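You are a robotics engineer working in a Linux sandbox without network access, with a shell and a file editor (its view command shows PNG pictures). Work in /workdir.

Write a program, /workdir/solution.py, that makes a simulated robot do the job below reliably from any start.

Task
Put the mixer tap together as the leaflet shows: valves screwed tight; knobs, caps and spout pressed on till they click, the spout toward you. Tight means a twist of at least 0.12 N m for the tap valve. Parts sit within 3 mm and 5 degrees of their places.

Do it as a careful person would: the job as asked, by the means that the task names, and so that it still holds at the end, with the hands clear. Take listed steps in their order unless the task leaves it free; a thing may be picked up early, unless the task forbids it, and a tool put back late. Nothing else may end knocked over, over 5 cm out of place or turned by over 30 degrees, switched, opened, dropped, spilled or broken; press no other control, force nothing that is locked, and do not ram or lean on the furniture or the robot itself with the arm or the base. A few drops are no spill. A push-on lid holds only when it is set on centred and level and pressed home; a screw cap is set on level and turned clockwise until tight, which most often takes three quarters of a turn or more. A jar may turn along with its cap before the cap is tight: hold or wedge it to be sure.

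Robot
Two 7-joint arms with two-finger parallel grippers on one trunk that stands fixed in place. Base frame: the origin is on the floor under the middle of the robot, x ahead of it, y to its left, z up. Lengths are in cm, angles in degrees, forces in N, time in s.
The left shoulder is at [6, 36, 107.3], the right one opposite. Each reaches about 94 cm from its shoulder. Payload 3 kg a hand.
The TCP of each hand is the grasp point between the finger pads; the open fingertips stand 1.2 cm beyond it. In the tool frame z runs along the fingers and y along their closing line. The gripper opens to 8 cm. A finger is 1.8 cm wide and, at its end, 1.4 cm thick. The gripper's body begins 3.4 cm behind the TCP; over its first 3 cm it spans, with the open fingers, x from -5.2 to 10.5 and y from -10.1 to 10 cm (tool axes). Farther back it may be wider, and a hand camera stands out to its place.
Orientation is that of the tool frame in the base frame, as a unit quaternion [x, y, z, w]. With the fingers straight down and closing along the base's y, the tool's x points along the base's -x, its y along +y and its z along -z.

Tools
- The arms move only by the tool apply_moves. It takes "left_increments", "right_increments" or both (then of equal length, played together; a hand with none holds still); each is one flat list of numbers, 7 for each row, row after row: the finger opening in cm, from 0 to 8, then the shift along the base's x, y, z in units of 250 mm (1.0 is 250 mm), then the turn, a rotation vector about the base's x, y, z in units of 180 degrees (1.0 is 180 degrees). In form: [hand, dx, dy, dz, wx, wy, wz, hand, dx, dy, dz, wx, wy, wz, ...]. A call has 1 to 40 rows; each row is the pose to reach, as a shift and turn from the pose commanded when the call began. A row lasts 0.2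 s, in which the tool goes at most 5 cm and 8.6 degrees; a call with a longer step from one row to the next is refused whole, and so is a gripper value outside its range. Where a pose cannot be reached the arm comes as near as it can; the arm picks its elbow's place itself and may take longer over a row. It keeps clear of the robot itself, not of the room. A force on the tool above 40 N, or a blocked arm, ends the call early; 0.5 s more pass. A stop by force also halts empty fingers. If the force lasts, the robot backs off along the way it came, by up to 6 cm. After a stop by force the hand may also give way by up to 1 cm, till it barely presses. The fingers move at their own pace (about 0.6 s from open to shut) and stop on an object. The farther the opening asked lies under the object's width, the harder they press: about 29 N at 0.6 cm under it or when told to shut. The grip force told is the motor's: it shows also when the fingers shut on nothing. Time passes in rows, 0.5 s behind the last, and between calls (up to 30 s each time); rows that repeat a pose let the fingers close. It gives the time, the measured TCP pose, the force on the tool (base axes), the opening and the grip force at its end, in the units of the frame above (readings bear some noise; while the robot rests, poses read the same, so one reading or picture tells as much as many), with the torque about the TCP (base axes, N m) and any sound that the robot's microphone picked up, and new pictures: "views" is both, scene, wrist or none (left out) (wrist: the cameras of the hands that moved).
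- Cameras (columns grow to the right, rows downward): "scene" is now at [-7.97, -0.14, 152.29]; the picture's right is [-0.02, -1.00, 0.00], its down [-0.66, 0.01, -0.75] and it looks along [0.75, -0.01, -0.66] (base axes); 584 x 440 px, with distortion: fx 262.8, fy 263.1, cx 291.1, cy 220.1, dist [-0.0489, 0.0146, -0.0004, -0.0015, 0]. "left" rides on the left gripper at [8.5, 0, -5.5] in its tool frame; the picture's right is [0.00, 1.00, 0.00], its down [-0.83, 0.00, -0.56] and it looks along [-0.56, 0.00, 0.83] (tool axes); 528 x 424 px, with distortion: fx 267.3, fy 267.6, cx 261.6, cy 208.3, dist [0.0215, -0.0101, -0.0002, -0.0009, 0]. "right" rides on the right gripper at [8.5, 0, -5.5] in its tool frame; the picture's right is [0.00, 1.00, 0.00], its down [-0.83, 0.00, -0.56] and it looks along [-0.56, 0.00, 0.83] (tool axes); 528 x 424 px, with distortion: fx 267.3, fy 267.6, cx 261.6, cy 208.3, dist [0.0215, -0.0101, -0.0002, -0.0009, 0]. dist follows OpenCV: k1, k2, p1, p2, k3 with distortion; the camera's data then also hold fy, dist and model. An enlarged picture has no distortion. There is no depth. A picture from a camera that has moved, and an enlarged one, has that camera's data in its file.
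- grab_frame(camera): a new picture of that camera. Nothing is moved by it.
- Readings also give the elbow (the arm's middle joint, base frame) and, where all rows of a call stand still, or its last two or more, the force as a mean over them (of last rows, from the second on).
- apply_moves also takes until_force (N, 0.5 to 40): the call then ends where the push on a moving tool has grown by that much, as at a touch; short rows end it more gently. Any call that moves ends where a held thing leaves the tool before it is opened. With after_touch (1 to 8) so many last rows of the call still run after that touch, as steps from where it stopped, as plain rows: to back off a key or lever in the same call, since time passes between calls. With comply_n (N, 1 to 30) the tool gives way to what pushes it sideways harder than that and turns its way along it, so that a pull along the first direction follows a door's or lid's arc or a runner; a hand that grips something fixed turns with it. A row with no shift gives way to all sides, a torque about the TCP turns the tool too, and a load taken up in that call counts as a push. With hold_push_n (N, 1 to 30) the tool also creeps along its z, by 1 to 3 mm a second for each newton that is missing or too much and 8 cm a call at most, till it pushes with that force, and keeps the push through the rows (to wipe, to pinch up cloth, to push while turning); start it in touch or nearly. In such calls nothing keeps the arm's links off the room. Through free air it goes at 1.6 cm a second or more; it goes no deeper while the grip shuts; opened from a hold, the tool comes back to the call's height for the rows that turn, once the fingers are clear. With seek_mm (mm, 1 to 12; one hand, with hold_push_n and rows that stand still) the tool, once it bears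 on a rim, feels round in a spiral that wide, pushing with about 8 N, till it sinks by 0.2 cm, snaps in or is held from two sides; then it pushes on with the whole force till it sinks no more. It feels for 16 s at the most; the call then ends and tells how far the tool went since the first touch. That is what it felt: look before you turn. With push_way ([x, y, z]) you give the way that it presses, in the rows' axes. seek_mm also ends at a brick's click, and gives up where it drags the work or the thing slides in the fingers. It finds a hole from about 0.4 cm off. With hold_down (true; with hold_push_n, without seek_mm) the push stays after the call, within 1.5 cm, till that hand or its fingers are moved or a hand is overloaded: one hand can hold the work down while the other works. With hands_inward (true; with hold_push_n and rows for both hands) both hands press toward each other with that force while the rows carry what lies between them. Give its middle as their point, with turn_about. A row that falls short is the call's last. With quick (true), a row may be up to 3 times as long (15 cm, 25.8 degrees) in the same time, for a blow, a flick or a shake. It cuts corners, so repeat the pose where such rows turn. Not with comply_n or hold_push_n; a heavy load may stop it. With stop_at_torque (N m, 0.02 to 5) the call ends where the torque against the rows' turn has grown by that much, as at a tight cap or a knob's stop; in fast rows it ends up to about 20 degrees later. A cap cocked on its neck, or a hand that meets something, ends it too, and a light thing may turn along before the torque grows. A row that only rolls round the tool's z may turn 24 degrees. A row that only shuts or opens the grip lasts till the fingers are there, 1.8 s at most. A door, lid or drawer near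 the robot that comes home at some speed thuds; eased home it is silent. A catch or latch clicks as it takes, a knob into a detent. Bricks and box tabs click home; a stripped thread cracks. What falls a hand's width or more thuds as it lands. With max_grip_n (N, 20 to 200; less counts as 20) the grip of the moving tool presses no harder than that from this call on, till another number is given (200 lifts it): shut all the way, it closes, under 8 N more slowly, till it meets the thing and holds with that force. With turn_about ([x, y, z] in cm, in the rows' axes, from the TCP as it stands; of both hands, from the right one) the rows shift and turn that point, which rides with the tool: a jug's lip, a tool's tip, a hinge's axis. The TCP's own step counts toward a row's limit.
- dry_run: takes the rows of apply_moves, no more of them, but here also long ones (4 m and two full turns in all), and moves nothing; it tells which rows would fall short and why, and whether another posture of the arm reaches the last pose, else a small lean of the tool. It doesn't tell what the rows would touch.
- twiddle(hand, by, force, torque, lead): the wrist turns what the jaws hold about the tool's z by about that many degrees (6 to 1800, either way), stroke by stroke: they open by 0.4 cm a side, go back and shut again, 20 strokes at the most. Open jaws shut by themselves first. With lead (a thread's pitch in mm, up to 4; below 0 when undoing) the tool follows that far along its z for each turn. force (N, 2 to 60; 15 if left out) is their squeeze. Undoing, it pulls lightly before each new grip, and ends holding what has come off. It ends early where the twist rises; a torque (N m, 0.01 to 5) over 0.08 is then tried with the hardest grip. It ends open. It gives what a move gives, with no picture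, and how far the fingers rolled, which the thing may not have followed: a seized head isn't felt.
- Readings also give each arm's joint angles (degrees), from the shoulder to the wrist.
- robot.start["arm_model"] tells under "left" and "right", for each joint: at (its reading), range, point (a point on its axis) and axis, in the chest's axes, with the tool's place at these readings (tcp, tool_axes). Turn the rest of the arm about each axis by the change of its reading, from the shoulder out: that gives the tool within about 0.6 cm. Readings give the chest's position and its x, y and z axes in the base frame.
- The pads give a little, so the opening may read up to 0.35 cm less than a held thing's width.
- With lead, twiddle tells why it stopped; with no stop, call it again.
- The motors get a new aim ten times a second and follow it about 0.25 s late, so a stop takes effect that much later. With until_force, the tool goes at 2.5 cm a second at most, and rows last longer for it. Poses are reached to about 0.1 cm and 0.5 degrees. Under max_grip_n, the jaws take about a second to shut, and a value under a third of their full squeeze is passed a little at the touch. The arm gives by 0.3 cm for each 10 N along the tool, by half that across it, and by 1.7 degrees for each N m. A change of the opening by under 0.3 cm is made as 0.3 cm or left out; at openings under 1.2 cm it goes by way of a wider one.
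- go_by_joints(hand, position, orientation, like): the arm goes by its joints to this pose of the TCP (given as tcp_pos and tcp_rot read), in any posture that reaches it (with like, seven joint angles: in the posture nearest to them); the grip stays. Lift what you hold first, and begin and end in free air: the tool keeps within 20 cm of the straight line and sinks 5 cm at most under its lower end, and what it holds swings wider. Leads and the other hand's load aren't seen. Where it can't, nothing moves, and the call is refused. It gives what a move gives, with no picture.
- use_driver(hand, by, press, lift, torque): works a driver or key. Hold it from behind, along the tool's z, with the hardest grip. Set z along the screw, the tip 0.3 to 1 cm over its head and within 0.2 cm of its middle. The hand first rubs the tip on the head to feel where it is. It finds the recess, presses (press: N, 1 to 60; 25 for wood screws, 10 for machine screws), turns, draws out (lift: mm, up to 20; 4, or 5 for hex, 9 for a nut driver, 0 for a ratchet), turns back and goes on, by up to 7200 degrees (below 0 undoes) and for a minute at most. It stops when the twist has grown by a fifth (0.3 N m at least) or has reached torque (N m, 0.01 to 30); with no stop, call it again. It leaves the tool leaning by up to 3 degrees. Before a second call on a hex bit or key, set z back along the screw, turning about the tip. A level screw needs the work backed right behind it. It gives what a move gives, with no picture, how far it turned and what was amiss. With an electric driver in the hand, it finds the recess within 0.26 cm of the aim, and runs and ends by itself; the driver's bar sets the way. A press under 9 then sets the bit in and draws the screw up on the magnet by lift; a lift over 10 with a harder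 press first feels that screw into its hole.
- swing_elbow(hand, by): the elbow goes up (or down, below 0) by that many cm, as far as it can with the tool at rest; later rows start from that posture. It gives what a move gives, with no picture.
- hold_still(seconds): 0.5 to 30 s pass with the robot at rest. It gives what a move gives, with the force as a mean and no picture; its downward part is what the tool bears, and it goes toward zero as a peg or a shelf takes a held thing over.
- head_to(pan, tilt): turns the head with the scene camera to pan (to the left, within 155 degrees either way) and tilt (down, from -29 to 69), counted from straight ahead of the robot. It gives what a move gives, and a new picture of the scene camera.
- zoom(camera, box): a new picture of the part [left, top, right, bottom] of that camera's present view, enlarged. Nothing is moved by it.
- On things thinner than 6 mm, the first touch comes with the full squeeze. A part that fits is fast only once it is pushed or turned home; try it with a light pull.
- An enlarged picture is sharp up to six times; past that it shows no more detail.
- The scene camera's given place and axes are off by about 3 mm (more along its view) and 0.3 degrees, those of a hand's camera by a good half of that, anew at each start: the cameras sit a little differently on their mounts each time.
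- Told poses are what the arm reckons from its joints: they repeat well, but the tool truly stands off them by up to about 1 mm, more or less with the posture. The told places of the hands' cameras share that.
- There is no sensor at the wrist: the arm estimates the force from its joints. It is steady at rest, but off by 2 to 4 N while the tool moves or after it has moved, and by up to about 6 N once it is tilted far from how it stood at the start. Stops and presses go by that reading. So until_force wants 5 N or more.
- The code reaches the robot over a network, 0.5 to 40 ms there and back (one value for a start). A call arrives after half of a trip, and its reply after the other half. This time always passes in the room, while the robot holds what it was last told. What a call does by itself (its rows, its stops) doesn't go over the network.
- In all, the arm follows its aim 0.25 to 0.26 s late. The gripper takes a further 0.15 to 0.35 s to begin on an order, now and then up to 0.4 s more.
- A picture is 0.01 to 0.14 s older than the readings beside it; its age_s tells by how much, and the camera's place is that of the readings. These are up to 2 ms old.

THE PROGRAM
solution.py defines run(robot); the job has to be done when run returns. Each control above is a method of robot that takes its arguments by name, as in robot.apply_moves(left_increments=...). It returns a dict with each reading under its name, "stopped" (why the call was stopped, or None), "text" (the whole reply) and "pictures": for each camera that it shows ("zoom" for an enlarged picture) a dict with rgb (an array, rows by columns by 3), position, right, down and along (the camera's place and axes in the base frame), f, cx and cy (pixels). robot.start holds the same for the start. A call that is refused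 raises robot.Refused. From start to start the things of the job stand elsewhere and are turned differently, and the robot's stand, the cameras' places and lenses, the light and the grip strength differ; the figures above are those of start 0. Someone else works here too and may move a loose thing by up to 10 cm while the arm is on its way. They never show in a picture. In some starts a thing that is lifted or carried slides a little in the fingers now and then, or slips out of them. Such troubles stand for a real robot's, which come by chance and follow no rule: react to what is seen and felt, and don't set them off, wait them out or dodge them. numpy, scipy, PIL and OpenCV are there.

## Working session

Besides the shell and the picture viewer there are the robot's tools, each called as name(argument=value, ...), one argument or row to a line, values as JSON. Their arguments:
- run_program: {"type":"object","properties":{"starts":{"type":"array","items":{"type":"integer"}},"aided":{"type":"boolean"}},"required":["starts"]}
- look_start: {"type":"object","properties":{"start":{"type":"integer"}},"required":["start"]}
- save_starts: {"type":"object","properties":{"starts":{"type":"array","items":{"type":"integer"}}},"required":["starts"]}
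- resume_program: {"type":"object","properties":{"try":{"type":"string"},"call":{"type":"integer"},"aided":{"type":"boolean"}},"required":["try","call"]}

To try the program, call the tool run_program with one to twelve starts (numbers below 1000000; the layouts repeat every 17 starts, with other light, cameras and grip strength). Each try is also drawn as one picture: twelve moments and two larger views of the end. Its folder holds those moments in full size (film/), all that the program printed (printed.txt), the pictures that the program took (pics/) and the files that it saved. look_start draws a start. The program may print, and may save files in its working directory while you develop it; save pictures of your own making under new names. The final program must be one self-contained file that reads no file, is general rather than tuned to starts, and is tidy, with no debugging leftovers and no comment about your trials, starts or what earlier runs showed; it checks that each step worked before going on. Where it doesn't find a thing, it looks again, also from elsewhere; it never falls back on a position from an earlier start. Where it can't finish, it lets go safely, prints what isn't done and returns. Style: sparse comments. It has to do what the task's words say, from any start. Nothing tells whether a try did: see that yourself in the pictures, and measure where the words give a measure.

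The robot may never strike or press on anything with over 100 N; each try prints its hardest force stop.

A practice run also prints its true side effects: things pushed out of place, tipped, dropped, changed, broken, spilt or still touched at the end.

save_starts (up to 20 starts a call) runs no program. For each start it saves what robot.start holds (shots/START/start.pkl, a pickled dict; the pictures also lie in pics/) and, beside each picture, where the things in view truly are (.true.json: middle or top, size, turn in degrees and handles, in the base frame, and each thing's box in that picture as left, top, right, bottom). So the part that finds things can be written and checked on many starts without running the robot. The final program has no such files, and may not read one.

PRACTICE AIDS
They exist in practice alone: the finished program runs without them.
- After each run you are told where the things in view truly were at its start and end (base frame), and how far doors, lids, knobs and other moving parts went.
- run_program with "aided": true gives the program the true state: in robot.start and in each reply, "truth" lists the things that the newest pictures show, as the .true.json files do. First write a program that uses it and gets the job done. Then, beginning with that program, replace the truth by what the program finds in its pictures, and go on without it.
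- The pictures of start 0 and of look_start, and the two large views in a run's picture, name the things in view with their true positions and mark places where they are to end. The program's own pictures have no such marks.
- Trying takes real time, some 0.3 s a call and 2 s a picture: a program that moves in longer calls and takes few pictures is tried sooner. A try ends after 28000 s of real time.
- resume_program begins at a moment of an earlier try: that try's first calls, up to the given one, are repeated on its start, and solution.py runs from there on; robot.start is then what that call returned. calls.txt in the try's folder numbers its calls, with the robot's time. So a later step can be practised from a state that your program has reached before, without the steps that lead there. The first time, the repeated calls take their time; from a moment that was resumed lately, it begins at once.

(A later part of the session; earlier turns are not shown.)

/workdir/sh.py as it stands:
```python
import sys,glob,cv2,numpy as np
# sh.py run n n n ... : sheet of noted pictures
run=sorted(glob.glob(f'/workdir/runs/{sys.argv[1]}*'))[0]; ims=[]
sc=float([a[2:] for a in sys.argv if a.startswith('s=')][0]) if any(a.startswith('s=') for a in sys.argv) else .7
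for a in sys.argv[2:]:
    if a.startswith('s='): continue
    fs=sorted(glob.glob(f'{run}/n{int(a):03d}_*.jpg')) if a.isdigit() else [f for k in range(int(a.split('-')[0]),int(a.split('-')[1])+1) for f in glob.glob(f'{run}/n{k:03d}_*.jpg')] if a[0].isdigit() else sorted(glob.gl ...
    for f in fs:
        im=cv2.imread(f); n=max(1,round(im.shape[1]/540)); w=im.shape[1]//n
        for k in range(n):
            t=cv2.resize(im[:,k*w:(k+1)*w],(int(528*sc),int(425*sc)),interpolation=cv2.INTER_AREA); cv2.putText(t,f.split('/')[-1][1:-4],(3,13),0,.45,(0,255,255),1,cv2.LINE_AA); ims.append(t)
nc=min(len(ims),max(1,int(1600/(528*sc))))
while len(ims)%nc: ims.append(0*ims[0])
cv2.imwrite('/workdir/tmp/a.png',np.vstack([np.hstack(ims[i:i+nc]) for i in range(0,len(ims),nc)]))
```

```bash
cd /workdir && cat src/30_arm.py src/35_room.py src/40_hand.py
```

```text
# ---------------------------------------------------------------- kinematics

def spin(axes, radians):
    """Rotation matrices about unit axes, for arrays of either."""
    k = np.cross(np.eye(3), np.asarray(axes, float)[..., None, :])
    a = np.asarray(radians, float)[..., None, None]
    return np.eye(3) + np.sin(a) * k + (1 - np.cos(a)) * (k @ k)


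def swing(a, b):
    """The shortest rotation that takes direction a to direction b."""
    axis = np.cross(a, b)
    return turn(unit(axis) if norm(axis) > 1e-9 else frame(a)[:, 0], angle(a, b))


def twist(first, second):
    """The roll about the tool's z between two orientations."""
    return bearing((swing(first[:, 2], second[:, 2]) @ first).T @ second[:, 0])


class Arm:
    """Forward and inverse kinematics of one arm, for many poses at once."""

    def __init__(self, start, name):
        model = start["arm_model"][name]
        chest, origin = np.array(start["chest axes"], float), np.array(start["chest position"], float)
        self.home = np.array(model["at"], float)
        self.points = origin + np.array(model["point"]) @ chest
        self.axes = unit(np.array(model["axis"]) @ chest)
        self.tcp = origin + np.array(model["tcp"]) @ chest
        self.tool = Rotation.from_matrix((np.array(model["tool_axes"]) @ chest).T).as_matrix()
        self.shoulder = self.points[1]
        self.low, self.high = (np.array(model["range"], float) + [5, -5]).T
        self.low[3] = 40

    def forward(self, q):
        steps = spin(self.axes, np.radians(q - self.home))
        rot, shift = np.tile(np.eye(3), (len(q), 1, 1)), np.zeros((len(q), 3))
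        points, axes = [], []
        for i in range(7):
            points.append(rot @ self.points[i] + shift)
            axes.append(rot @ self.axes[i])
            rot = rot @ steps[:, i]
            shift = points[-1] - rot @ self.points[i]
        return rot @ self.tcp + shift, rot @ self.tool, np.stack(points, 1), np.stack(axes, 1)

    def guess(self, pos, rot):
        wrist = pos - 20 * rot[:, :, 2] - self.shoulder
        q = np.tile([0.0, 20, 0, 95, 0, 65, 0], (len(pos), 1))
        q[:, 0] = np.degrees(np.arctan2(wrist[:, 1], wrist[:, 0])) * self.axes[0, 2]
        _, now, _, axes = self.forward(q)
        bent = spin(unit(np.cross(now[:, :, 2], rot[:, :, 2])),
                    np.arccos(np.clip((now[:, :, 2] * rot[:, :, 2]).sum(1), -1, 1))) @ now
        roll = np.degrees(np.arctan2((np.cross(bent[:, :, 0], rot[:, :, 0]) * rot[:, :, 2]).sum(1),
                                     (bent[:, :, 0] * rot[:, :, 0]).sum(1)))
        middle = (self.low[6] + self.high[6]) / 2
        q[:, 6] = middle + wrap(roll * np.sign((axes[:, 6] * now[:, :, 2]).sum(1)) - middle)
        return q

    def solve(self, pos, rot, q=None):
        """Joint angles for each pose, and whether the pose is reached."""
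        q = np.clip(self.guess(pos, rot) if q is None else q, self.low, self.high)
        for i in range(36):
            now, tool, points, axes = self.forward(q)
            miss = np.hstack([(pos - now) / 30,
                              Rotation.from_matrix(rot @ tool.transpose(0, 2, 1)).as_rotvec()])
            jac = np.concatenate([np.cross(axes, now[:, None] - points) / 30, axes], 2)
            free = np.ones_like(q)
            rest = np.radians(q) * [0, 0, -0.3, 0, -0.05, 0, 0] * (i < 24)
            for _ in range(2):
                j = jac * free[..., None]
                left = miss - np.einsum("nj,njk->nk", rest, j)
                gram = j.transpose(0, 2, 1) @ j + 1e-3 * np.eye(6)
                step = rest * free + (j @ np.linalg.solve(gram, left[..., None]))[..., 0]
                free = free * ~(((q <= self.low) & (step < 0)) | ((q >= self.high) & (step > 0)))
            step /= np.maximum(1, np.abs(step).max(1, keepdims=True) / 0.35)
            q = np.clip(q + np.degrees(step), self.low, self.high)
        return q, np.abs(miss).max(1) < 0.002

    def roll_between(self, q0, q1):
        """The tool's roll, with its winding, on the way from one posture to another."""
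        tools = self.forward(np.linspace(q0, q1, 9))[1]
        summed = sum(twist(a, b) for a, b in zip(tools, tools[1:]))
        return summed + wrap(twist(tools[0], tools[-1]) - summed)
# ---------------------------------------------------------------- clearance

class Gripper:
    """The hand as boxes in the tool's axes, for a given opening."""
    FINGER = [((-0.9, 0, -0.6), (0.9, 1.42, 1.2)), ((-1, 0.6, -1.6), (1, 2.0, -0.6)),
              ((-1.1, 0.6, -3.4), (1.1, 2.7, -1.6))]
    PALM = [((-2.0, -10.2, -5), (2.0, 10.2, -3.4)), ((-2.7, -10.4, -10), (2.7, 10.4, -5)),
            ((-5.2, -1.9, -8), (-2.7, 1.9, -3.9)), ((6.9, -1.4, -7.7), (10.5, 1.4, -4.0)),
            ((2.7, -0.8, -10), (7.5, 0.8, -7))]
    WRIST = [((-4.5, -2.6, -26), (4.5, 2.6, -10)), ((-3.2, -11, -17), (3.2, 11, -10))]

    def __init__(self, opening):
        right = np.array(self.FINGER) + opening / 2 * Y
        self.fingers = np.vstack([right, np.sort(right * [1, -1, 1], axis=1)])

    def hides(self, pts, eye):
        boxes = np.vstack([self.fingers, self.PALM[:2]]) + [[-0.03], [0.03]]
        ray = (eye - pts)[:, None, None] + 1e-9
        crossings = np.sort((boxes - pts[:, None, None]) / ray, axis=2)
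        enter, leave = crossings[:, :, 0].max(2), crossings[:, :, 1].min(2)
        return ((enter < leave) & (leave > 0) & (enter < 1)).any(1)

    def skin(self):
        return np.vstack([box_skin(self.fingers, 0.7), PALM_SKIN])


def box_gap(boxes, pts):
    low, high = np.asarray(boxes, float).transpose(1, 0, 2)[:, :, None]
    return float(np.linalg.norm(np.maximum(np.maximum(low - pts, pts - high), 0), axis=2).min())


def palm_gap(tool, pts):
    return box_gap(Gripper.PALM + Gripper.WRIST, tool.local(pts))


def box_skin(boxes, spacing):
    out = []
    for low, high in np.asarray(boxes, float):
        counts = np.ceil((high - low) / spacing).astype(int)
        cells = np.array(list(itertools.product(*[range(c + 1) for c in counts]))) / counts
        out.append(low + (high - low) * cells[((cells == 0) | (cells == 1)).any(1)])
    return np.vstack(out)


PALM_SKIN = np.vstack([box_skin(Gripper.PALM, 1.0), box_skin(Gripper.WRIST, 2.0)])


def cramp(room):
    """The cost of working with so little room."""
    return np.interp(room, [-2, -0.01, 0, 0.25, 0.5, 0.75, 1, 1.5, 2, 3], [400, 100, 40, 14, 6, 3, 1.6, 0.6, 0.2, 0])


class Relief:
    """A height map of all that stands on the table, which tells how much room a shape has."""
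    CELL, ORIGIN, SIZE = 0.25, np.array([5.0, -85.0]), (680, 520)
    GAPS = (0.25, 0.5, 0.75, 1.0, 1.5, 2.0, 3.0)

    def __init__(self, table):
        self.table = table
        self.heights = np.zeros(self.SIZE, np.float32)
        self.layers = None

    def cells(self, pts):
        index = np.round((pts[..., :2] - self.ORIGIN) / self.CELL).astype(int)
        return np.clip(index[..., 1], 0, self.SIZE[0] - 1), np.clip(index[..., 0], 0, self.SIZE[1] - 1)

    def add(self, pts):
        np.maximum.at(self.heights, self.cells(pts), pts[:, 2])

    def add_slab(self, pose, back, front, half, top):
        x, y = np.meshgrid(np.arange(back, front + 0.1, 0.15), np.arange(-half, half + 0.1, 0.15))
        self.add(pose.apply(np.stack([x.ravel(), y.ravel(), top + 0 * x.ravel()], 1)))

    def add_disc(self, centre, radius):
        pts = grid(radius, radius, 0, step=0.15)
        self.add(centre + pts[np.linalg.norm(pts, axis=1) <= radius])

    def room(self, pos, rot, skin):
        """For each pose the gap between the skin and the relief, up to 3; below 0 if they meet."""
        if self.layers is None:
            self.layers = [cv2.morphologyEx(self.heights, cv2.MORPH_CLOSE, np.ones((3, 3), np.uint8))]
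            for before, gap in zip((0,) + self.GAPS, self.GAPS):
                size = 2 * round((gap - before) / self.CELL) + 1
                disc = cv2.getStructuringElement(cv2.MORPH_ELLIPSE, (size, size))
                self.layers.append(cv2.dilate(self.layers[-1], disc) + 0.85 * (gap - before))
        pts = pos[:, None] + skin @ rot.transpose(0, 2, 1)
        cells, z = self.cells(pts), pts[..., 2]
        depth = (self.layers[0][cells] - z).max(1)
        room = np.where(depth > 0, -0.1 - 0.3 * depth, 0)
        for gap, layer in zip(self.GAPS, self.layers[1:]):
            room = np.where((z > layer[cells]).all(1), gap, room)
        behind = skin[:, 2] < -3.3
        return np.minimum(room, z[:, behind].min(1, initial=999) - self.table)
# ---------------------------------------------------------------- hands

DOWN = np.diag([-1.0, 1.0, -1.0])
CAMERA = Pose([8.5, 0, -5.5], unit(np.array([[0, 1, 0], [-0.827, 0, -0.562], [-0.562, 0, 0.827]])).T)


class Trouble(Exception):
    """A step didn't work out."""


def pad_edges(opening):
    """The edges of the finger pads that the hand's camera sees."""
    pieces = []
    for side in (-1, 1):
        for a, b in (((0.87, 0.93, -0.5), (0.87, 0.93, 0.6)), ((0.87, 1.405, -0.5), (0.87, 1.405, 0.6)),
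                     ((-0.87, 0.1, -0.59), (-0.87, 0.7, -0.59)), ((0.87, 0.1, -0.583), (0.87, 0.8, -0.583)),
                     ((0.75, 0.1, 1.02), (0.75, 1.1, 1.02))):
            pieces.append(segment(*((np.array([a, b]) + opening / 2 * Y) * [1, side, 1]), 0.07))
    return joined(pieces)


def zoom_box(pic, camera, point, half):
    """The part of a camera's plain picture that spans half cm around the point."""
    rows, cols = pic["rgb"].shape[:2]
    v = camera.local(point)
    depth = max(v[2], 1.0)
    size = np.clip(pic["f"] * half / depth / rows, 1 / 12, 0.5) * np.array([cols, rows])
    middle = np.clip(pic["f"] * v[:2] / depth + [pic["cx"], pic["cy"]], size, [cols, rows] - size)
    return [float(c) for c in np.concatenate([middle - size, middle + size])]


class Hand:
    def __init__(self, robot, readings, name):
        self.robot, self.readings, self.name = robot, readings, name
        self.arm = Arm(robot.start, name)
        self.lens = robot.start["pictures"][name]
        self.mount = CAMERA
        self.grip = min(8.0, self.opening)
        self.load = None

    def reading(self, key):
        return np.array(self.readings[f"{self.name}_{key}"], float)

    @property
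    def pose(self):
        return Pose(self.reading("tcp_pos"), Rotation.from_quat(self.reading("tcp_rot")).as_matrix())

    @property
    def opening(self):
        return float(self.reading("opening"))

    def call(self, control, **arguments):
        reply = getattr(self.robot, control)(**arguments)
        self.readings.update(reply)
        return reply

    def play(self, poses, **options):
        """Runs through the poses, one to a row."""
        while True:
            start, rows = self.pose, []
            for pose in poses[:40]:
                w = rotvec(pose.r @ start.r.T)
                if norm(w) > 150:
                    break
                rows.append([self.grip, *((pose.p - start.p) / 25), *(w / 180)])
            poses = poses[len(rows):]
            reply = self.call("apply_moves", **{f"{self.name}_increments": [float(v) for r in rows for v in r]},
                              **options)
            if reply["stopped"] or not poses:
                return reply

    def line(self, goal, step=4.0, hold=1, **options):
        start = self.pose
        w = rotvec(goal.r @ start.r.T)
        count = int(max(1, np.ceil(norm(goal.p - start.p) / step), np.ceil(norm(w) / 7)))
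        shares = np.minimum(np.arange(1, count + hold + 1) / count, 1)
        return self.play([Pose(start.p + s * (goal.p - start.p), from_rotvec(s * w) @ start.r) for s in shares],
                         **options)

    def jaws(self, opening, **options):
        self.grip = float(np.clip(opening, 0, 8))
        return self.call("apply_moves", **{f"{self.name}_increments": [self.grip, 0, 0, 0, 0, 0, 0] * 3}, **options)

    def route(self, goal, posture, level):
        """Poses that rise to a level, sweep round the shoulder and come down on the goal."""
        start, shoulder = self.pose, self.arm.shoulder
        roll = self.arm.roll_between(self.reading("joint angles"), posture)
        lean = rotvec(swing(start.axis, goal.axis))
        roll += wrap(twist(start.r, goal.r) - roll)
        ends = np.array([[bearing(p - shoulder), norm((p - shoulder)[:2])] for p in (start.p, goal.p)])
        length = np.hypot(np.radians(np.ptp(ends[:, 0])) * ends[:, 1].max(), np.ptp(ends[:, 1]))
        count = int(np.ceil(max(1, length / 4, np.hypot(roll, norm(lean)) / 7.5)))
        sweep = []
        for s in np.arange(count + 1) / count:
            way, radius = ends[0] + s * (ends[1] - ends[0])
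            sweep.append(Pose([*(shoulder + radius * heading(way))[:2], level],
                              from_rotvec(s * lean) @ start.r @ turn(Z, s * roll)))
        rise, fall = ([end + (level - end.p[2]) * s * Z
                       for s in np.linspace(0, 1, int(np.ceil(abs(level - end.p[2]) / 3.5)), endpoint=False)]
                      for end in (start, goal))
        return rise[1:], sweep, fall[::-1]

    def skin(self):
        skin = Gripper(max(self.opening, self.grip)).skin()
        return skin if self.load is None else np.vstack([skin, self.load.held.apply(self.load.kind.skin[::3])])

    def rate(self, poses, opening, relief, hover=6.0):
        """The cost of each tool pose in room, strain and turning; infinite out of reach."""
        pos, rot = np.array([p.p for p in poses]), np.array([p.r for p in poses])
        cost = np.full(len(poses), np.inf)
        near = np.flatnonzero(np.linalg.norm(pos - 20.7 * rot[:, :, 2] - self.arm.shoulder, axis=1) < 82)
        if len(near):
            q, reached = self.arm.solve(pos[near], rot[near])
            near, q = near[reached], q[reached]
        if len(near):
            high, reached = self.arm.solve(pos[near] + hover * Z, rot[near], q)
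            near, q, high = near[reached], q[reached], high[reached]
        if len(near):
            spare = np.minimum(np.minimum(q, high) - self.arm.low, self.arm.high - np.maximum(q, high))
            strain = (np.maximum(0, 1 - spare / 14) ** 2) @ [4, 4, 4, 3, 4, 4, 6] + (q[:, 2] / 30) ** 2
            turning = np.abs(q[:, 6] - self.reading("joint angles")[6]) / 300
            cost[near] = strain + turning + cramp(relief.room(pos[near], rot[near], Gripper(opening).skin()))
        return cost

    def travel(self, goal, relief):
        """Goes to the goal by the lowest way that clears the relief."""
        posture, reached = self.arm.solve(goal.p[None], goal.r[None])
        if not reached[0]:
            raise Trouble(f"out of the {self.name} arm's reach")
        skin, best = self.skin(), None
        for lift in (0, 2, 4, 7, 10, 14, 19, 25):
            rise, sweep, fall = self.route(goal, posture[0], max(goal.p[2], self.pose.p[2]) + lift)
            pos, rot = np.array([s.p for s in sweep]), np.array([s.r for s in sweep])
            halfway = (pos[1:] + pos[:-1]) / 2
            room = relief.room(np.vstack([pos[1:-1], halfway]), np.vstack([rot[1:-1], rot[1:]]), skin).min()
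            if best is None or room > best[0]:
                best = room, rise + sweep + fall + [goal, goal]
            if room >= (1.5 if len(sweep) > 2 else 0.5):
                break
        if best[0] <= 0:
            raise Trouble(f"no free way for the {self.name} hand")
        reply = self.play(best[1])
        if reply["stopped"] or norm(self.pose.p - goal.p) > 1 or norm(rotvec(self.pose.r @ goal.r.T)) > 3:
            raise Trouble(f"the {self.name} hand didn't get there ({reply['stopped']})")

    def look(self, point, half):
        tool = self.pose
        camera = tool @ self.mount
        reply = self.robot.zoom(camera=self.name, box=zoom_box(self.lens, camera, point, half))
        view = View(reply["pictures"]["zoom"])
        view.pos, view.axes = camera.p, camera.r.T
        view.screens = [(tool, Gripper(self.opening))]
        return view

    def calibrate(self):
        """Finds how the camera sits on its mount from the pads, which it sees at two openings."""
        shots = []
        for opening, sides in ((7.0, (-1, 1)), (2.0, (0,))):
            self.jaws(opening)
            self.jaws(opening)
            for side in sides:
                view = self.look(self.pose.apply([0.1, side * (opening / 2 + 0.6), 0.15]), 1.5 if side else 2.2)
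                view.pos, view.axes = CAMERA.p, CAMERA.r.T
                pts, tangents = pad_edges(self.opening)
                shown = view.inside(view.project(pts))
                shots.append((view, pts[shown], tangents[shown]))
        shifts = grid(0.6, 0.6, 0.6, step=0.04)
        votes = sum(view.support(pts[::3], tangents[::3], 5, shifts).sum(1) for view, pts, tangents in shots)
        x = np.concatenate([shifts[np.argmax(votes)], np.zeros(3)])
        items = [(view, lambda y, p=pts, t=tangents: (Pose(y[:3], from_rotvec(y[3:])).apply(p), t))
                 for view, pts, tangents in shots]
        for reach in (12, 8, 5, 3, 3, 2):
            x = polish(items, x, [1, 1, 1, 0.2, 0.01, 0.2], reach)
        self.mount = Pose(x[:3], from_rotvec(x[3:])).inverse() @ CAMERA
        note("mount", self.name, x, pics=[(v, m(x)[0]) for v, m in items])
```

```bash
cd /workdir && cat src/50_grips.py x3.py
```

```text
# ---------------------------------------------------------------- grips and places

PAD = np.array([0, 0, 0.3])


class Grip:
    """The tool's pose in a part's axes. Only a grip from the top can fit the part."""

    def __init__(self, pose, width, cost, top=True):
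        self.pose, self.width, self.cost, self.top = pose, width, cost, top
        self.wide = width + 1.3


def grip_at(point, rot, anchor=PAD):
    return Pose(point - rot @ anchor, rot)


def top_grip(kind, tilt):
    rot = turn(Y, tilt) @ DOWN
    corner = np.array([-0.8 * np.sign(tilt), 0, 1.2])
    anchor = np.array([-0.45 * np.clip(tilt / 20, -1, 1), 0, 0.75])
    pose = grip_at((kind.tips + (rot @ (anchor - corner))[2]) * Z, rot, anchor)
    return Grip(pose, kind.width, (abs(tilt) / (7 if kind.soft else 14)) ** 1.5)


def spout_grips():
    shape, grips = SPOUT.shape, []
    arch = shape.rise * Z + shape.bend * (X - turn(Y, 32) @ X)
    for tilt, flip in itertools.product((0, 8, -8, 16, -16, 25, -25), (0, 180)):
        rot = turn(Y, tilt) @ turn(Z, flip) @ DOWN
        grips.append(Grip(grip_at(arch, rot), SPOUT.width, abs(tilt) / 12 + 8 * bool(flip)))
    for height, way, tilt, flip in itertools.product((6, 8), (0, 30, -30), (45, 60, 80), (0, 180)):
        rot = turn(Z, way) @ turn(Y, -tilt) @ turn(Z, flip) @ DOWN
        grips.append(Grip(grip_at(height * Z, rot), SPOUT.width, 1 + abs(way) / 30, top=False))
    return [g for g in grips if palm_gap(g.pose, SPOUT.skin) > 0.45]


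def top_grips(kind):
    if kind is SPOUT:
        return [g for g in spout_grips() if g.top]
    tilts = (0,) if kind is VALVE else (0, 6, -6, 12, -12, 20, -20, 27, 34, 41)
    return [g for g in (top_grip(kind, t) for t in tilts) if palm_gap(g.pose, kind.skin) > 0.3]


def side_grips(thing):
    """Grips across a lying valve, whose axes have y level and x upward."""
    grips = []
    for flip, lean in itertools.product((0, 180), (0, 9, 18)):
        rot = turn(Y, 90 + lean) @ turn(Z, flip) @ DOWN
        grips.append(Grip(grip_at((2.08 + lean / 55) * Z, rot, 0.5 * Z), 2.4, lean / 5, top=False))
    return grips


def spins(kind):
    return [Pose(0 * Z, turn(Z, a)) for a in ((0,) if kind is SPOUT else range(0, 360, 15))]


def hand_gap(first, second):
    """The room between two hands that hold a part with these grips."""
    boxes = np.vstack([Gripper(first.wide).fingers, Gripper.PALM, Gripper.WRIST])
    pts = first.pose.local(second.pose.apply(Gripper(second.wide).skin()))
    return min(box_gap(boxes[6:], pts), 4 * box_gap(boxes[:6], pts) + 0.5)


class Thing:
    def __init__(self, kind, pose):
        self.kind, self.pose = kind, pose
        self.held = None
        self.step = None

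    @property
    def upright(self):
        return angle(self.pose.axis, Z) < 20


class Step:
    """A part's place on a post, with its foot's heights over the post's shoulder."""

    def __init__(self, kind, post, clear, release, home, press=False):
        self.kind, self.post, self.press = kind, post, press
        self.clear, self.release, self.home = clear, release, home


STEPS = [Step(INSERT, 0, 0.3, -0.42, -4.0), Step(COLLAR, 0, 0.3, -3.7, -4.2),
         *(Step(JUMPER, side, 0.3, -1.05, -1.2) for side in (1, -1)),
         *(Step(SEAL, side, 1.7, 0.33, 0) for side in (1, -1)), Step(RING, 0, 0.3, 0.33, 0),
         *(Step(VALVE, side, 1.7, -0.4, -0.4) for side in (1, -1)),
         *(Step(SHROUD, side, 4.1, -1.7, -1.8) for side in (1, -1)),
         *(Step(KNOB, side, 4.1, 2.4, 2.4, True) for side in (1, -1)),
         Step(RED_CAP, 1, 5.6, 4.9, 4.9, True), Step(BLUE_CAP, -1, 5.6, 4.9, 4.9, True),
         Step(SPOUT, 0, 0.4, -1.7, -1.7, True)]
def brief(r):
    return [l for l in r['text'].split('\n') if not any(l.startswith(k) for k in ('left_','right_','chest','head','time_s','truth','left joints','right joints'))]
def lying(base,axis):
    y=unit(np.cross(axis,Z)); return Pose(base,np.column_stack([np.cross(y,axis),y,axis]))
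class Job:
    def __init__(self,robot):
        self.robot=robot; rd=dict(robot.start); self.hands=[Hand(robot,rd,n) for n in ('left','right')]
        self.table=74; self.tap=Pose([64.4,20.43,74],turn(Z,-45)); self.things=[]
        for t in robot.start['truth']:
            k=[k for k in KIT if k.name==t['name']]
            if not k: continue
            k=k[0]; c=np.array(t['centre'])
            if k is VALVE: a=turn(Z,t['yaw'])@turn(Y,107.6)@Z; P=lying(c-2.25*a,a)
            elif k is SPOUT: r=turn(Z,t['yaw']-90); P=Pose(c*[1,1,0]+75.2*Z-4.4*r[:,0],r); self.rack=Pose(P.p*[1,1,0]+74*Z,r)
            else: P=Pose([*c[:2],t['foot_top_z'][0]])
            self.things.append(Thing(k,P))
    def post(self,side): return self.tap@Pose([0,side*SPREAD,SIDE if side else CENTRE])
    def relief(self,without=(),post=None):
        r=Relief(self.table)
        r.add_slab(self.tap,-4.8,4.8,11.5,BOARD); r.add_slab(self.tap,-2.6,2.6,10.2,BODY)
        r.add_slab(self.tap,20,30,30,27)
        for s in (0,1,-1):
            if s!=post: r.add_disc(self.post(s).p+LIP*Z,1.6)
        r.add_slab(self.rack,-18.8,3.6,4.6,RACK); r.add_disc(self.rack.p+SOCKET*Z,2.3)
        for t in self.things:
            if t not in without and t.held is None and not (t.step and t.step.post==post): r.add(t.pose.apply(t.kind.skin))
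        return r
    def park(self,h):
        s=1 if h.name=='left' else -1; goal=Pose([40,50*s,108],turn(Z,20*s)@DOWN)
        if norm(h.pose.p-goal.p)>1: h.travel(goal,self.relief())
    def best(self,h,base,kind,grip,relief,hover=6,turns=None):
        poses=[base@s@grip.pose for s in (turns or spins(kind))]; c=h.rate(poses,grip.wide,relief,hover); k=np.argmin(c); return c[k]+grip.cost,poses[k]
    def tru(self,kind): return [(t['centre'],t['tilt'],t['yaw']) for t in self.hands[0].readings['truth'] if t['name']==kind.name]
    def sight(self,h,thing,span=.8,slack=(1,1,.08,0,0,0),screens=()):
        k=thing.kind; P=thing.pose
        v=h.look(P.apply(k.shape.top/2*Z) if k is not SPOUT else P.apply([2,0,7]),(max(k.shape.radius,k.shape.top/2)+span+.4) if k is not SPOUT else 10); v.screens+=screens
        poses=[P@Pose(0*Z,turn(Z,a)) for a in ((0,15,30,45) if k is VALVE else (0,))]
        s,Q=search([v],k.shape,poses,grid(span,span,0,step=.04),.04); s,Q=refine([v],k.shape,Q,slack)
        note('sight',k.name,s,Q.p,Q.p-P.p,Q.axis,pics=drawn([v],k.shape,Q)); return s,Q
    def pick(self,h,thing,grip,tool):
        k=thing.kind; rel=thing.pose.inverse()@tool; h.grip=min(8,grip.wide)
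        h.travel(tool+6*Z,self.relief())
        s,Q=self.sight(h,thing,slack=(1,1,.08,0,0,0) if thing.upright and k is not SPOUT else (1,1,.08,3,3,8))
        if k is VALVE: Q=lying(Q.p,Q.axis)
        thing.pose=Q; r=h.line(Q@rel,step=2,until_force=12); note('down',brief(r),h.pose.p-(Q@rel).p)
        h.jaws(0); h.jaws(0); note('grip',h.opening,h.reading('grip_force'))
        thing.held=h.pose.inverse()@Q; h.load=thing; h.line(h.pose+(4 if k is not SPOUT else 3.5)*Z,step=1.5)
    def inhand(self,h):
        thing=h.load; k=thing.kind; shape=Squashed(k.shape,.5) if k.soft else k.shape; P=h.pose@thing.held
        v=h.look(P.apply(k.shape.top/2*Z) if k is not SPOUT else P.apply(3.5*Z),max(k.shape.radius,k.shape.top/2)+.8 if k is not SPOUT else 5)
        s0,Q0=refine([v],shape,P,[.1,.05,.02,1,1,3],h.pose.r,(12,8,6,4,3,2))
        s,Q=refine([v],shape,Q0,[.3,.05,.3,2,5,5],h.pose.r,(12,8,6,4,3,2)); i=h.pose.inverse()
        note('held',k.name,h.opening,thing.held.p,s0,(i@Q0).p,(i@Q0).axis,s,(i@Q).p,(i@Q).axis,pics=drawn([v],shape,Q0)+drawn([v],shape,Q))
        thing.held=i@(Q0 if s<s0+.05 else Q); return h.pose@thing.held,shape
    def place(self,h,step,grip,tool):
        thing=h.load; k=thing.kind; D=self.post(step.post)
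        h.travel(tool+(step.clear+2.2-step.release)*Z,self.relief())
        Q,shape=self.inhand(h)
        mark=[t for t in self.things if t.step and t.step.post==step.post and t.kind in (VALVE,SHROUD,KNOB)]
        S,M=(mark[-1].kind.shape,mark[-1].pose) if mark else ((SIDE_POST if step.post else CENTRE_POST),D)
        v=h.look(M.apply(S.top*Z),2.8); v.screens.append((Q,shape)); s,M2=search([v],S,[M],grid(.3,.3,0,step=.03),.03); s,M2=refine([v],S,M2,[1,1,.03,0,0,0])
        note('mark',s,M2.p-M.p,pics=drawn([v],S,M2))
        foot=np.array([*M2.p[:2],D.p[2]]); rot=swing(Q.axis,Z)@h.pose.r
        if k is SPOUT: rot=self.tap.r@turn(Z,180)@thing.held.r.T
        off=rot@thing.held.p
        def at(z): return Pose(foot+z*Z-off,rot)
        h.line(at(step.clear+.4),step=2); note('near',h.pose.p-at(0).p,h.reading('wrist_force'))
        r=h.line(at(step.release),step=.4,until_force=8); note('in',brief(r),h.pose.p-at(0).p,h.reading('wrist_force'),self.tru(k),pics=[(h.look(M.apply(S.top*Z),4),)])
        if step.press:
            for f in (10,18,28):
                r=h.line(h.pose,hold=9,hold_push_n=f,push_way=[0,0,-1]); note('press',f,brief(r),h.pose.p-at(0).p,h.reading('wrist_force'),self.tru(k))
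                if 'click' in r['text']: break
        if k.soft:
            for g in (2.2,2.8,3.7): h.jaws(g)
        else: r=h.jaws(grip.width+1 if k is not VALVE else 3.5); note('open',brief(r))
        h.load=None; thing.held=None; thing.step=step; thing.pose=Pose(foot+step.home*Z,(self.tap.r@turn(Z,180) if k is SPOUT else np.eye(3)))
        z=(h.pose.p-at(0).p)[2]
        if k is VALVE:
            P=Pose(foot+z*Z); v=h.look(P.p+2*Z,3); s,P=search([v],k.shape,[P@Pose(0*Z,turn(Z,a)) for a in range(0,60,10)],grid(.2,.2,.4,step=.04),.03); s,P=refine([v],k.shape,P,[.1,.1,.3,3,3,10]); note('stands',s,P.p-foot,P.axis,self.tru(k),pics=drawn([v],k.shape,P))
            h.line(Pose(foot+(P.p[2]-foot[2]+1.25+1.2)*Z,h.pose.r),step=1,until_force=8)
            for i in range(3):
                r=h.call('twiddle',hand=h.name,by=900,force=15,torque=.2,lead=1.5); note('twiddle',brief(r),h.pose.p-foot,h.opening,self.tru(k),pics=[(h.look(P.p+2*Z,3),)])
                if r['stopped']: break
            h.grip=min(8,h.opening)
        h.line(h.pose+7*Z,step=2); v=h.look(thing.pose.apply(k.shape.top/2*Z),4 if k is not SPOUT else 10)
        s,P=search([v],k.shape,[thing.pose@Pose(0*Z,turn(Z,a)) for a in ((0,15,30,45) if k is VALVE else (0,))],grid(.1,.1,.5,step=.04),.03); s,P=refine([v],k.shape,P,[.05,.05,.5,3,3,10]); note('after',s,P.p-foot,P.axis,self.tru(k),pics=drawn([v],k.shape,P))
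        if k in (VALVE,SHROUD,KNOB) and s>.3: thing.pose=P
    def handover(self,a,b,gb):
        thing=a.load; k=thing.kind; self.inhand(a); rel=self.relief()
        spots=[self.tap.apply([x,y,z]) for x in (-10,) for y in (-24,-16,-8,0,8) for z in ((15,19) if k is not SPOUT else (18,24))]
        tools=[Pose(p,turn(Z,yaw)@turn(Y,t)@DOWN) for p in spots for yaw in (60,90,120,-60,-90,-120) for t in (-60,-45,45,60)]
        ca=a.rate(tools,3,rel,0); cb=b.rate([t@thing.held@gb.pose for t in tools],gb.wide,rel,0)
        side=np.array([(t.axis-(t@thing.held@gb.pose).axis)[1]*(1 if a.name=='right' else -1) for t in tools])
        c=ca+cb-3*side+np.array([t.p[2]/10 for t in tools]); i=np.argmin(c); note('meet',c[i],ca[i],cb[i],tools[i].p,tools[i].axis)
        a.travel(tools[i],rel); self.inhand(a); P=a.pose@thing.held
        rel.add(a.pose.apply(a.skin())); b.grip=gb.wide; goal=P@gb.pose; b.travel(goal+-12*goal.axis,rel); b.line(goal+-4*goal.axis)
        v=b.look(P.apply(2.5*Z),3.5); v.screens.append((a.pose,Gripper(a.opening)))
        s,Q=search([v],k.shape,[P],grid(.4,.4,.4,step=.05),.04); s,Q=refine([v],k.shape,Q,[.15,.15,.15,1,1,1]); note('offer',s,Q.p-P.p,Q.axis-P.axis,pics=drawn([v],k.shape,Q))
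        r=b.line(Q@gb.pose,step=1.5,until_force=8); note('meet',brief(r),b.pose.p-(Q@gb.pose).p); b.jaws(0); b.jaws(0); note('took',b.opening,b.reading('wrist_force'),a.reading('wrist_force'))
        thing.held=b.pose.inverse()@Q; a.jaws(4); a.load=None; b.load=thing; a.line(a.pose+-9*a.pose.axis); self.inhand(b); self.park(a)
    def do(self,step):
        k=step.kind; D=self.post(step.post)+step.release*Z
        if k is SPOUT: D=Pose(D.p,self.tap.r@turn(Z,180))
        there=self.relief(post=step.post); opts=[]
        for thing in [t for t in self.things if t.kind is k and not t.step]:
            here=self.relief([thing])
            for h in self.hands:
                if k is VALVE:
                    b=self.hands[h is self.hands[0]]
                    for ga in side_grips(thing):
                        c1,t1=self.best(h,thing.pose,k,ga,here,turns=[Pose(0*Z)])
                        for a in (0,180):
                            g=top_grips(k)[0]; gb=Grip(Pose(0*Z,turn(Z,a))@g.pose,g.width,0); c2,t2=self.best(b,D,k,gb,there); opts.append((c1+c2+cramp(hand_gap(ga,gb)),thing,h,ga,t1,b,gb,t2))
                else:
                    for g in top_grips(k):
                        c1,t1=self.best(h,thing.pose,k,g,here); c2,t2=self.best(h,D,k,g,there); opts.append((c1+c2,thing,h,g,t1,h,g,t2))
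        c,thing,a,ga,t1,b,gb,t2=min(opts,key=lambda o:o[0]); note('plan',k.name,c,a.name,b.name,t1.axis,bearing(t1.r[:,0]),bearing(t2.r[:,0]))
        self.park(self.hands[a is self.hands[0]])
        self.pick(a,thing,ga,t1)
        if b is not a: self.handover(a,b,gb)
        self.place(b,step,gb,t2)
def run(robot):
    j=Job(robot)
    for h in j.hands: h.calibrate()
    for i,s in enumerate(STEPS):
        if s.post==-1: continue
        j.do(s)
```

```bash
cd /workdir && ls runs/017_start1 | head -100 | tr '\n' ' '; echo; cat runs/017_start1/printed.txt | cut -c1-330
```

```text
calls.txt film film.png n001_mount.jpg n002_mount.jpg n004_sight.jpg n007_held.jpg n008_mark.jpg n010_in.jpg n012_after.jpg n014_sight.jpg n017_held.jpg n018_mark.jpg n020_in.jpg n022_after.jpg n024_sight.jpg n027_held.jpg n028_mark.jpg n030_in.jpg n032_after.jpg n034_sight.jpg n037_held.jpg n038_mark.jpg n040_in.jpg n041_after.jpg n043_sight.jpg n046_held.jpg n047_mark.jpg n049_in.jpg n050_after.jpg n052_sight.jpg n055_held.jpg n057_held.jpg n058_offer.jpg n061_held.jpg n062_held.jpg n063_mark.jpg n065_in.jpg n067_stands.jpg n068_twiddle.jpg n069_twiddle.jpg n070_after.jpg n072_sight.jpg n075_held.jpg n076_mark.jpg n078_in.jpg n080_after.jpg n082_sight.jpg n085_held.jpg n086_mark.jpg n088_in.jpg n093_after.jpg n095_sight.jpg n098_held.jpg n099_mark.jpg n101_in.jpg n106_after.jpg n108_sight.jpg n111_held.jpg n112_mark.jpg n114_in.jpg n119_after.jpg pics printed.txt solution.py 
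1 mount left [ 0.003  0.062 -0.068  0.067 -0.    -0.044]
2 mount right [ 0.052  0.013 -0.104 -0.144 -0.     0.06 ]
3 plan flow insert 1.348 left left [ 0.074 -0.074 -0.995] 135.0 165.0
4 sight flow insert 0.733 [59.57  28.386 74.042] [ 0.07  -0.014  0.042] [0. 0. 1.]
5 down [] [-0.009  0.024 -0.009]
6 grip 1.63 29.1
7 held flow insert 1.63 [ 0.254 -0.016  2.063] 0.752 [ 0.247 -0.011  2.055] [-0.105  0.005 -0.994] 0.736 [ 0.259 -0.01   2.044] [-0.105  0.005 -0.994]
8 mark 0.557 [0.048 0.016 0.012]
9 near [-0.026  0.091  0.721] [ 0.5  1.1 -2. ]
10 in [] [ 0.024 -0.039 -0.419] [-0.3 -0.1 -1.5] [([64.4, 20.4, 84.2], 0, -16.0)]
11 open []
12 after 0.051 [ 0.101  0.116 -4.352] [-0.     0.013  1.   ] [([64.3, 20.5, 80.6], 0, -15.0)]
13 plan spout collar 3.263 left left [ 0.  0. -1.] -165.0 165.0
14 sight spout collar 0.633 [75.675 37.086 74.057] [ 0.075 -0.014  0.057] [-0. -0.  1.]
15 down [] [-0.025  0.044  0.073]
16 grip 4.51 29.0
17 held spout collar 4.51 [-0.01  -0.045  1.463] 0.568 [0.019 0.001 1.457] [ 0.002  0.    -1.   ] 0.57 [0.025 0.002 1.453] [ 0.001 -0.    -1.   ]
18 mark 0.485 [0.025 0.035 0.009]
19 near [0.065 0.021 0.763] [ 2.4  0.6 -1.9]
20 in [] [-0.065 -0.009 -3.737] [-0.5  0.3 -2.4] [([64.3, 20.5, 80.7], 0, 51.0)]
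21 open []
22 after 0.347 [-0.03  -0.09  -4.182] [-0.003  0.002  1.   ] [([64.3, 20.4, 80.2], 0, 51.0)]
23 plan washer jumper 0.219 left left [ 0.  0. -1.] 150.0 165.0
24 sight washer jumper 0.608 [45.889 13.235 74.048] [-0.011 -0.065  0.048] [-0.  0.  1.]
25 down [] [0.001 0.055 0.032]
26 grip 0.5 29.0
27 held washer jumper 0.5 [-0.023 -0.055  2.822] 0.424 [-0.069 -0.032  2.823] [ 0.004  0.007 -1.   ] 0.527 [ 0.042 -0.021  2.686] [ 0.055  0.005 -0.998]
28 mark 0.581 [0.06  0.028 0.011]
29 near [-0.039 -0.01   0.73 ] [ 2.   0.  -1.8]
30 in ["stopped in row 6 (left hand): the force on the tool changed by as much as was asked; the commanded pose now lies on the row's line, as far along as the tool got"] [ 0.011 -0.01  -0.95 ] [ 0.1  0.4 -0.8] [([48.4, 20.5, 75.4], 0, 71.0), ([69.9, 25.8, 81.7], 5, 49.0)]
31 open []
32 after 0.453 [ 0.025 -0.023 -1.162] [-0.008  0.001  1.   ] [([48.4, 20.5, 75.4], 0, 71.0), ([69.8, 25.9, 81.6], 0, 49.0)]
33 plan valve seal 3.279 left left [ 0.  0. -1.] 120.0 180.0
34 sight valve seal 0.554 [45.199 -3.821 76.25 ] [-0.001 -0.021  0.05 ] [-0.  0.  1.]
35 down [] [ 0.011  0.011 -0.02 ]
36 grip 1.27 28.9
37 held valve seal 1.27 [-0.011 -0.005  1.21 ] -0.004 [-0.017 -0.005  1.21 ] [ 0.    -0.002 -1.   ] -0.016 [-0.     0.003  1.199] [-0.006  0.001 -1.   ]
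38 mark 0.501 [0.08  0.066 0.021]
39 near [-0.087 -0.028  2.01 ] [-2.4 -1.  -1.6]
40 in [] [ 0.063 -0.028  0.35 ] [-0.6 -1.6 -1.5] [([42.0, 0.1, 76.4], 0, 130.0), ([69.8, 25.9, 81.9], 0, -169.0)]
41 after 0.502 [ 0.023 -0.03  -0.009] [-0.005  0.001  1.   ] [([42.0, 0.1, 76.4], 0, 130.0), ([69.8, 25.9, 81.6], 0, -169.0)]
42 plan spout ring 16.113 left left [ 0.101 -0.027 -0.995] -15.0 180.0
43 sight spout ring 0.491 [48.372 -7.606 76.236] [-0.028 -0.006  0.036] [ 0. -0.  1.]
44 down [] [-0.046 -0.03   0.027]
45 grip 2.86 28.6
46 held spout ring 2.86 [-0.156 -0.039  1.325] 0.074 [-0.208 -0.04   1.32 ] [ 0.115 -0.003 -0.993] 0.078 [-0.02  -0.047  1.18 ] [ 0.108  0.002 -0.994]
47 mark 0.544 [0.022 0.059 0.005]
48 near [-0.077 -0.023  0.675] [ 0.9  0.9 -0.3]
49 in [] [ 0.033 -0.023  0.375] [ 0.2  0.1 -0.5] [([64.3, 20.5, 84.4], 1, -35.0)]
50 after 0.527 [-0.011 -0.041  0.128] [-0.011 -0.017  1.   ] [([64.4, 20.5, 84.0], 0, -37.0)]
51 plan tap valve 176.817 right left [ 0.301 -0.026 -0.953] -5.0 180.0
52 sight tap valve 0.553 [74.385 13.015 75.769] [-0.052  0.002 -0.012] [-0.948  0.095 -0.305]
53 down [] [ 0.168 -0.068  0.169]
54 grip 2.45 28.7
55 held tap valve 2.45 [ 1.91  -0.038  0.567] 0.465 [2.066 0.025 0.57 ] [-1.    -0.014  0.009] 0.459 [2.089 0.028 0.555] [-1.    -0.016  0.011]
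56 meet 4.769 0.023 0.107 [40.358 10.531 89.   ] [ 0.     0.707 -0.707]
57 held tap valve 2.45 [2.066 0.025 0.57 ] 0.384 [2.072 0.026 0.573] [-1.    -0.014  0.008] 0.388 [2.046 0.027 0.595] [-1.    -0.014  0.005]
58 offer 0.418 [ 0.067  0.046 -0.263] [-0.005  0.004 -0.005]
59 meet [] [-0.071 -0.001  0.059]
60 took 0.72 [ 2.7 -0.4  0.5] [-2.2  1.5 -1.2]
61 held tap valve 0.72 [-0.049 -0.017  4.361] 0.327 [-0.085 -0.01   4.356] [-0.011 -0.003 -1.   ] 0.341 [-0.011  0.005  4.25 ] [ 0.004 -0.001 -1.   ]
62 held tap valve 0.72 [-0.085 -0.01   4.356] 0.304 [-0.051 -0.004  4.351] [-0.016 -0.002 -1.   ] 0.334 [ 0.001 -0.01   4.259] [-0.002  0.003 -1.   ]
63 mark 0.453 [ 0.057  0.034 -0.002]
64 near [-0.04   0.041  2.17 ] [ 0.6 -0.9 -2.3]
65 in ["stopped in row 8 (left hand): the force on the tool changed by as much as was asked; the commanded pose now lies on the row's line, as far along as the tool got"] [0.13  0.021 0.   ] [ 1.2  1.  -0.8] [([69.7, 25.9, 83.7], 0, 179.0), ([57.8, 34.7, 75.1], 108, 139.0)]
66 open []
67 stands 0.613 [-0.013  0.026  0.136] [-0.005  0.001  1.   ] [([69.7, 25.9, 83.7], 0, 179.0), ([57.8, 34.7, 75.1], 108, 139.0)]
68 twiddle ['fingers rolled: 900.0', 'strokes: 6'] [-0.031  0.022  2.37 ] 3.89 [([69.7, 25.9, 83.4], 0, -1.0), ([57.8, 34.7, 75.1], 108, 139.0)]
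69 twiddle ['fingers rolled: 182.0', 'strokes: 3', 'stopped: the twist at the wrist rose to the torque asked for'] [-0.101  0.012  2.33 ] 3.96 [([69.7, 25.9, 83.3], 0, 179.0), ([57.8, 34.7, 75.1], 108, 139.0)]
70 after 0.566 [-0.114  0.004 -0.346] [-0.004 -0.004  1.   ] [([69.7, 25.9, 83.3], 0, 179.0), ([57.8, 34.7, 75.1], 108, 139.0)]
71 plan valve shroud 0.506 left left [ 0.  0. -1.] 120.0 30.0
72 sight valve shroud 0.652 [81.187 21.67  74.054] [ 0.087 -0.03   0.054] [0. 0. 1.]
73 down [] [ 0.013 -0.01   0.006]
74 grip 3.98 28.6
75 held valve shroud 3.98 [ 0.027 -0.013  3.196] 0.66 [ 0.019 -0.01   3.201] [-0.002  0.004 -1.   ] 0.66 [ 0.017 -0.01   3.203] [-0.003  0.004 -1.   ]
76 mark 0.605 [-0.023 -0.017  0.006]
77 near [-0.044  0.01   4.549] [ 1.9 -1.8 -1.5]
78 in [] [ 0.086 -0.04  -1.751] [ 0.7  0.5 -1.1] [([69.8, 25.8, 81.7], 0, -63.0), ([62.9, 4.8, 76.1], 0, -102.0)]
79 open []
80 after 0.658 [ 0.075 -0.023 -1.728] [ 0.003 -0.001  1.   ] [([69.8, 25.8, 81.7], 0, -63.0), ([62.9, 4.8, 76.1], 0, -102.0)]
81 plan tap knob 0.045 left left [ 0.  0. -1.] 75.0 45.0
82 sight tap knob 0.728 [76.218 51.423 74.036] [ 0.018 -0.077  0.036] [0. 0. 1.]
83 down [] [ 0.012 -0.013  0.024]
84 grip 4.44 29.4
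85 held tap knob 4.44 [-0.002 -0.007  2.124] 0.613 [-0.044 -0.002  2.103] [-0.001  0.001 -1.   ] 0.615 [-0.014 -0.002  2.089] [-0.003  0.001 -1.   ]
86 mark 0.108 [-0.02  -0.044  0.001]
87 near [-0.001  0.039  4.507] [-0.1  0.2 -2. ]
88 in ["stopped in row 7 (left hand): the force on the tool changed by as much as was asked; the commanded pose now lies on the row's line, as far along as the tool got"] [-0.021  0.049  2.767] [-0.5  0.3 -0.3] [([84.4, 30.6, 75.5], 0, -158.0), ([69.7, 25.9, 85.7], 0, -139.0)]
89 press 10 [] [0.029 0.039 2.757] [-1.1  1.1  8.9] [([84.4, 30.6, 75.5], 0, -158.0), ([69.8, 25.9, 85.7], 0, -139.0)]
90 press 18 [] [0.039 0.029 2.727] [-4.3  1.9 16.5] [([84.4, 30.6, 75.5], 0, -158.0), ([69.8, 25.9, 85.6], 0, -139.0)]
91 press 28 ['heard: snap'] [0.019 0.009 2.597] [-11.7   2.5  27.6] [([84.4, 30.6, 75.5], 0, -158.0), ([69.7, 25.9, 85.5], 0, -139.0)]
92 open []
93 after 0.698 [0.006 0.026 2.647] [0.001 0.001 1.   ] [([84.4, 30.6, 75.5], 0, -158.0), ([69.7, 25.9, 85.5], 0, -139.0)]
94 plan red index cap 0.032 left left [ 0.  0. -1.] 75.0 60.0
95 sight red index cap 0.637 [81.184 43.593 74.015] [-0.016 -0.007  0.015] [-0.  0.  1.]
96 down [] [-0.064 -0.003  0.065]
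97 grip 2.45 29.3
98 held red index cap 2.45 [0.014 0.062 1.965] 0.344 [-0.014  0.052  1.967] [-0.014 -0.009 -1.   ] 0.561 [-0.156 -0.002  2.113] [-0.025  0.011 -1.   ]
99 mark 0.662 [-0.004 -0.014  0.003]
100 near [ 0.004 -0.001  6.052] [ 1.8 -0.7 -2.1]
101 in ["stopped in row 3 (left hand): the force on the tool changed by as much as was asked; the commanded pose now lies on the row's line, as far along as the tool got"] [ 0.024 -0.051  5.392] [0.  0.  0.1] [([69.8, 26.0, 87.7], 1, 46.0)]
102 press 10 [] [-0.016 -0.111  5.292] [-2.8 -1.4  9.5] [([69.8, 25.9, 87.6], 4, 47.0)]
103 press 18 [] [-0.036 -0.131  5.222] [-9.5 -0.6 17.7] [([69.7, 25.9, 87.6], 6, 47.0)]
104 press 28 [] [-0.076 -0.161  5.162] [-14.    0.2  27.8] [([69.7, 25.9, 87.6], 8, 47.0)]
105 open []
106 after 0.631 [-0.008 -0.049  5.197] [0.006 0.009 1.   ] [([69.7, 25.9, 87.4], 0, 46.0)]
107 plan swan-neck spout 9.528 left left [ 0.177 -0.211 -0.961] 130.0 -45.0
108 sight swan-neck spout 0.541 [ 51.585 -11.442  75.219] [ 0.013 -0.113  0.019] [ 0.01  -0.009  1.   ]
109 down [] [-0.073  0.022  0.007]
110 grip 1.78 29.0
111 held swan-neck spout 1.78 [ 3.956 -0.036 12.058] 0.598 [ 3.805 -0.008 12.054] [-0.274  0.003 -0.962] 0.637 [ 3.784  0.002 11.947] [-0.259  0.001 -0.966]
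112 mark 0.036 [-0.271  0.269 -0.001]
113 near [ 0.075 -0.021  1.615] [-1.6  1.7 10.8]
114 in ["stopped in row 3 (left hand): the force on the tool changed by as much as was asked; the commanded pose now lies on the row's line, as far along as the tool got"] [ 0.115 -0.091  1.715] [-1.1  1.7 -0.6] [([61.2, 23.6, 93.6], 1, -134.0)]
115 press 10 [] [ 0.015 -0.061  1.625] [-0.3  2.5  6.9] [([61.1, 23.6, 93.5], 1, -134.0)]
116 press 18 [] [ 0.055 -0.101  1.625] [-2.4  2.5 14.9] [([61.1, 23.6, 93.5], 1, -134.0)]
117 press 28 [] [ 0.135 -0.171  1.625] [-2.9  2.6 24.8] [([61.2, 23.5, 93.6], 2, -134.0)]
118 open []
119 after 0.021 [ 0.098  0.096 -2.354] [0.004 0.002 1.   ] [([68.0, 17.7, 92.8], 31, -135.0)]
```

View /workdir/start0/pics/000_scene.png

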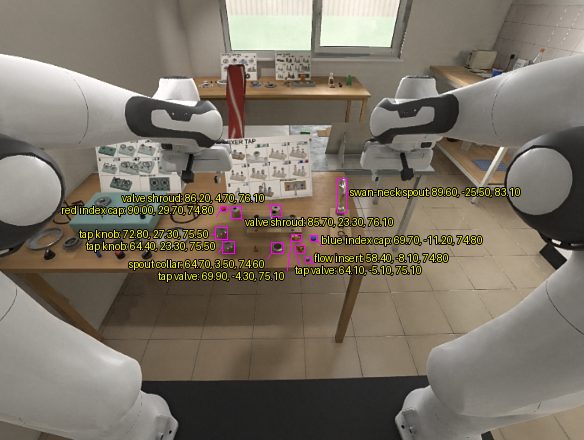

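```bash
cd /workdir && python sh.py 017 43 46 49 50 95 98 101 106 108 111 114 119 s=.7
```

```text
(no output)
```

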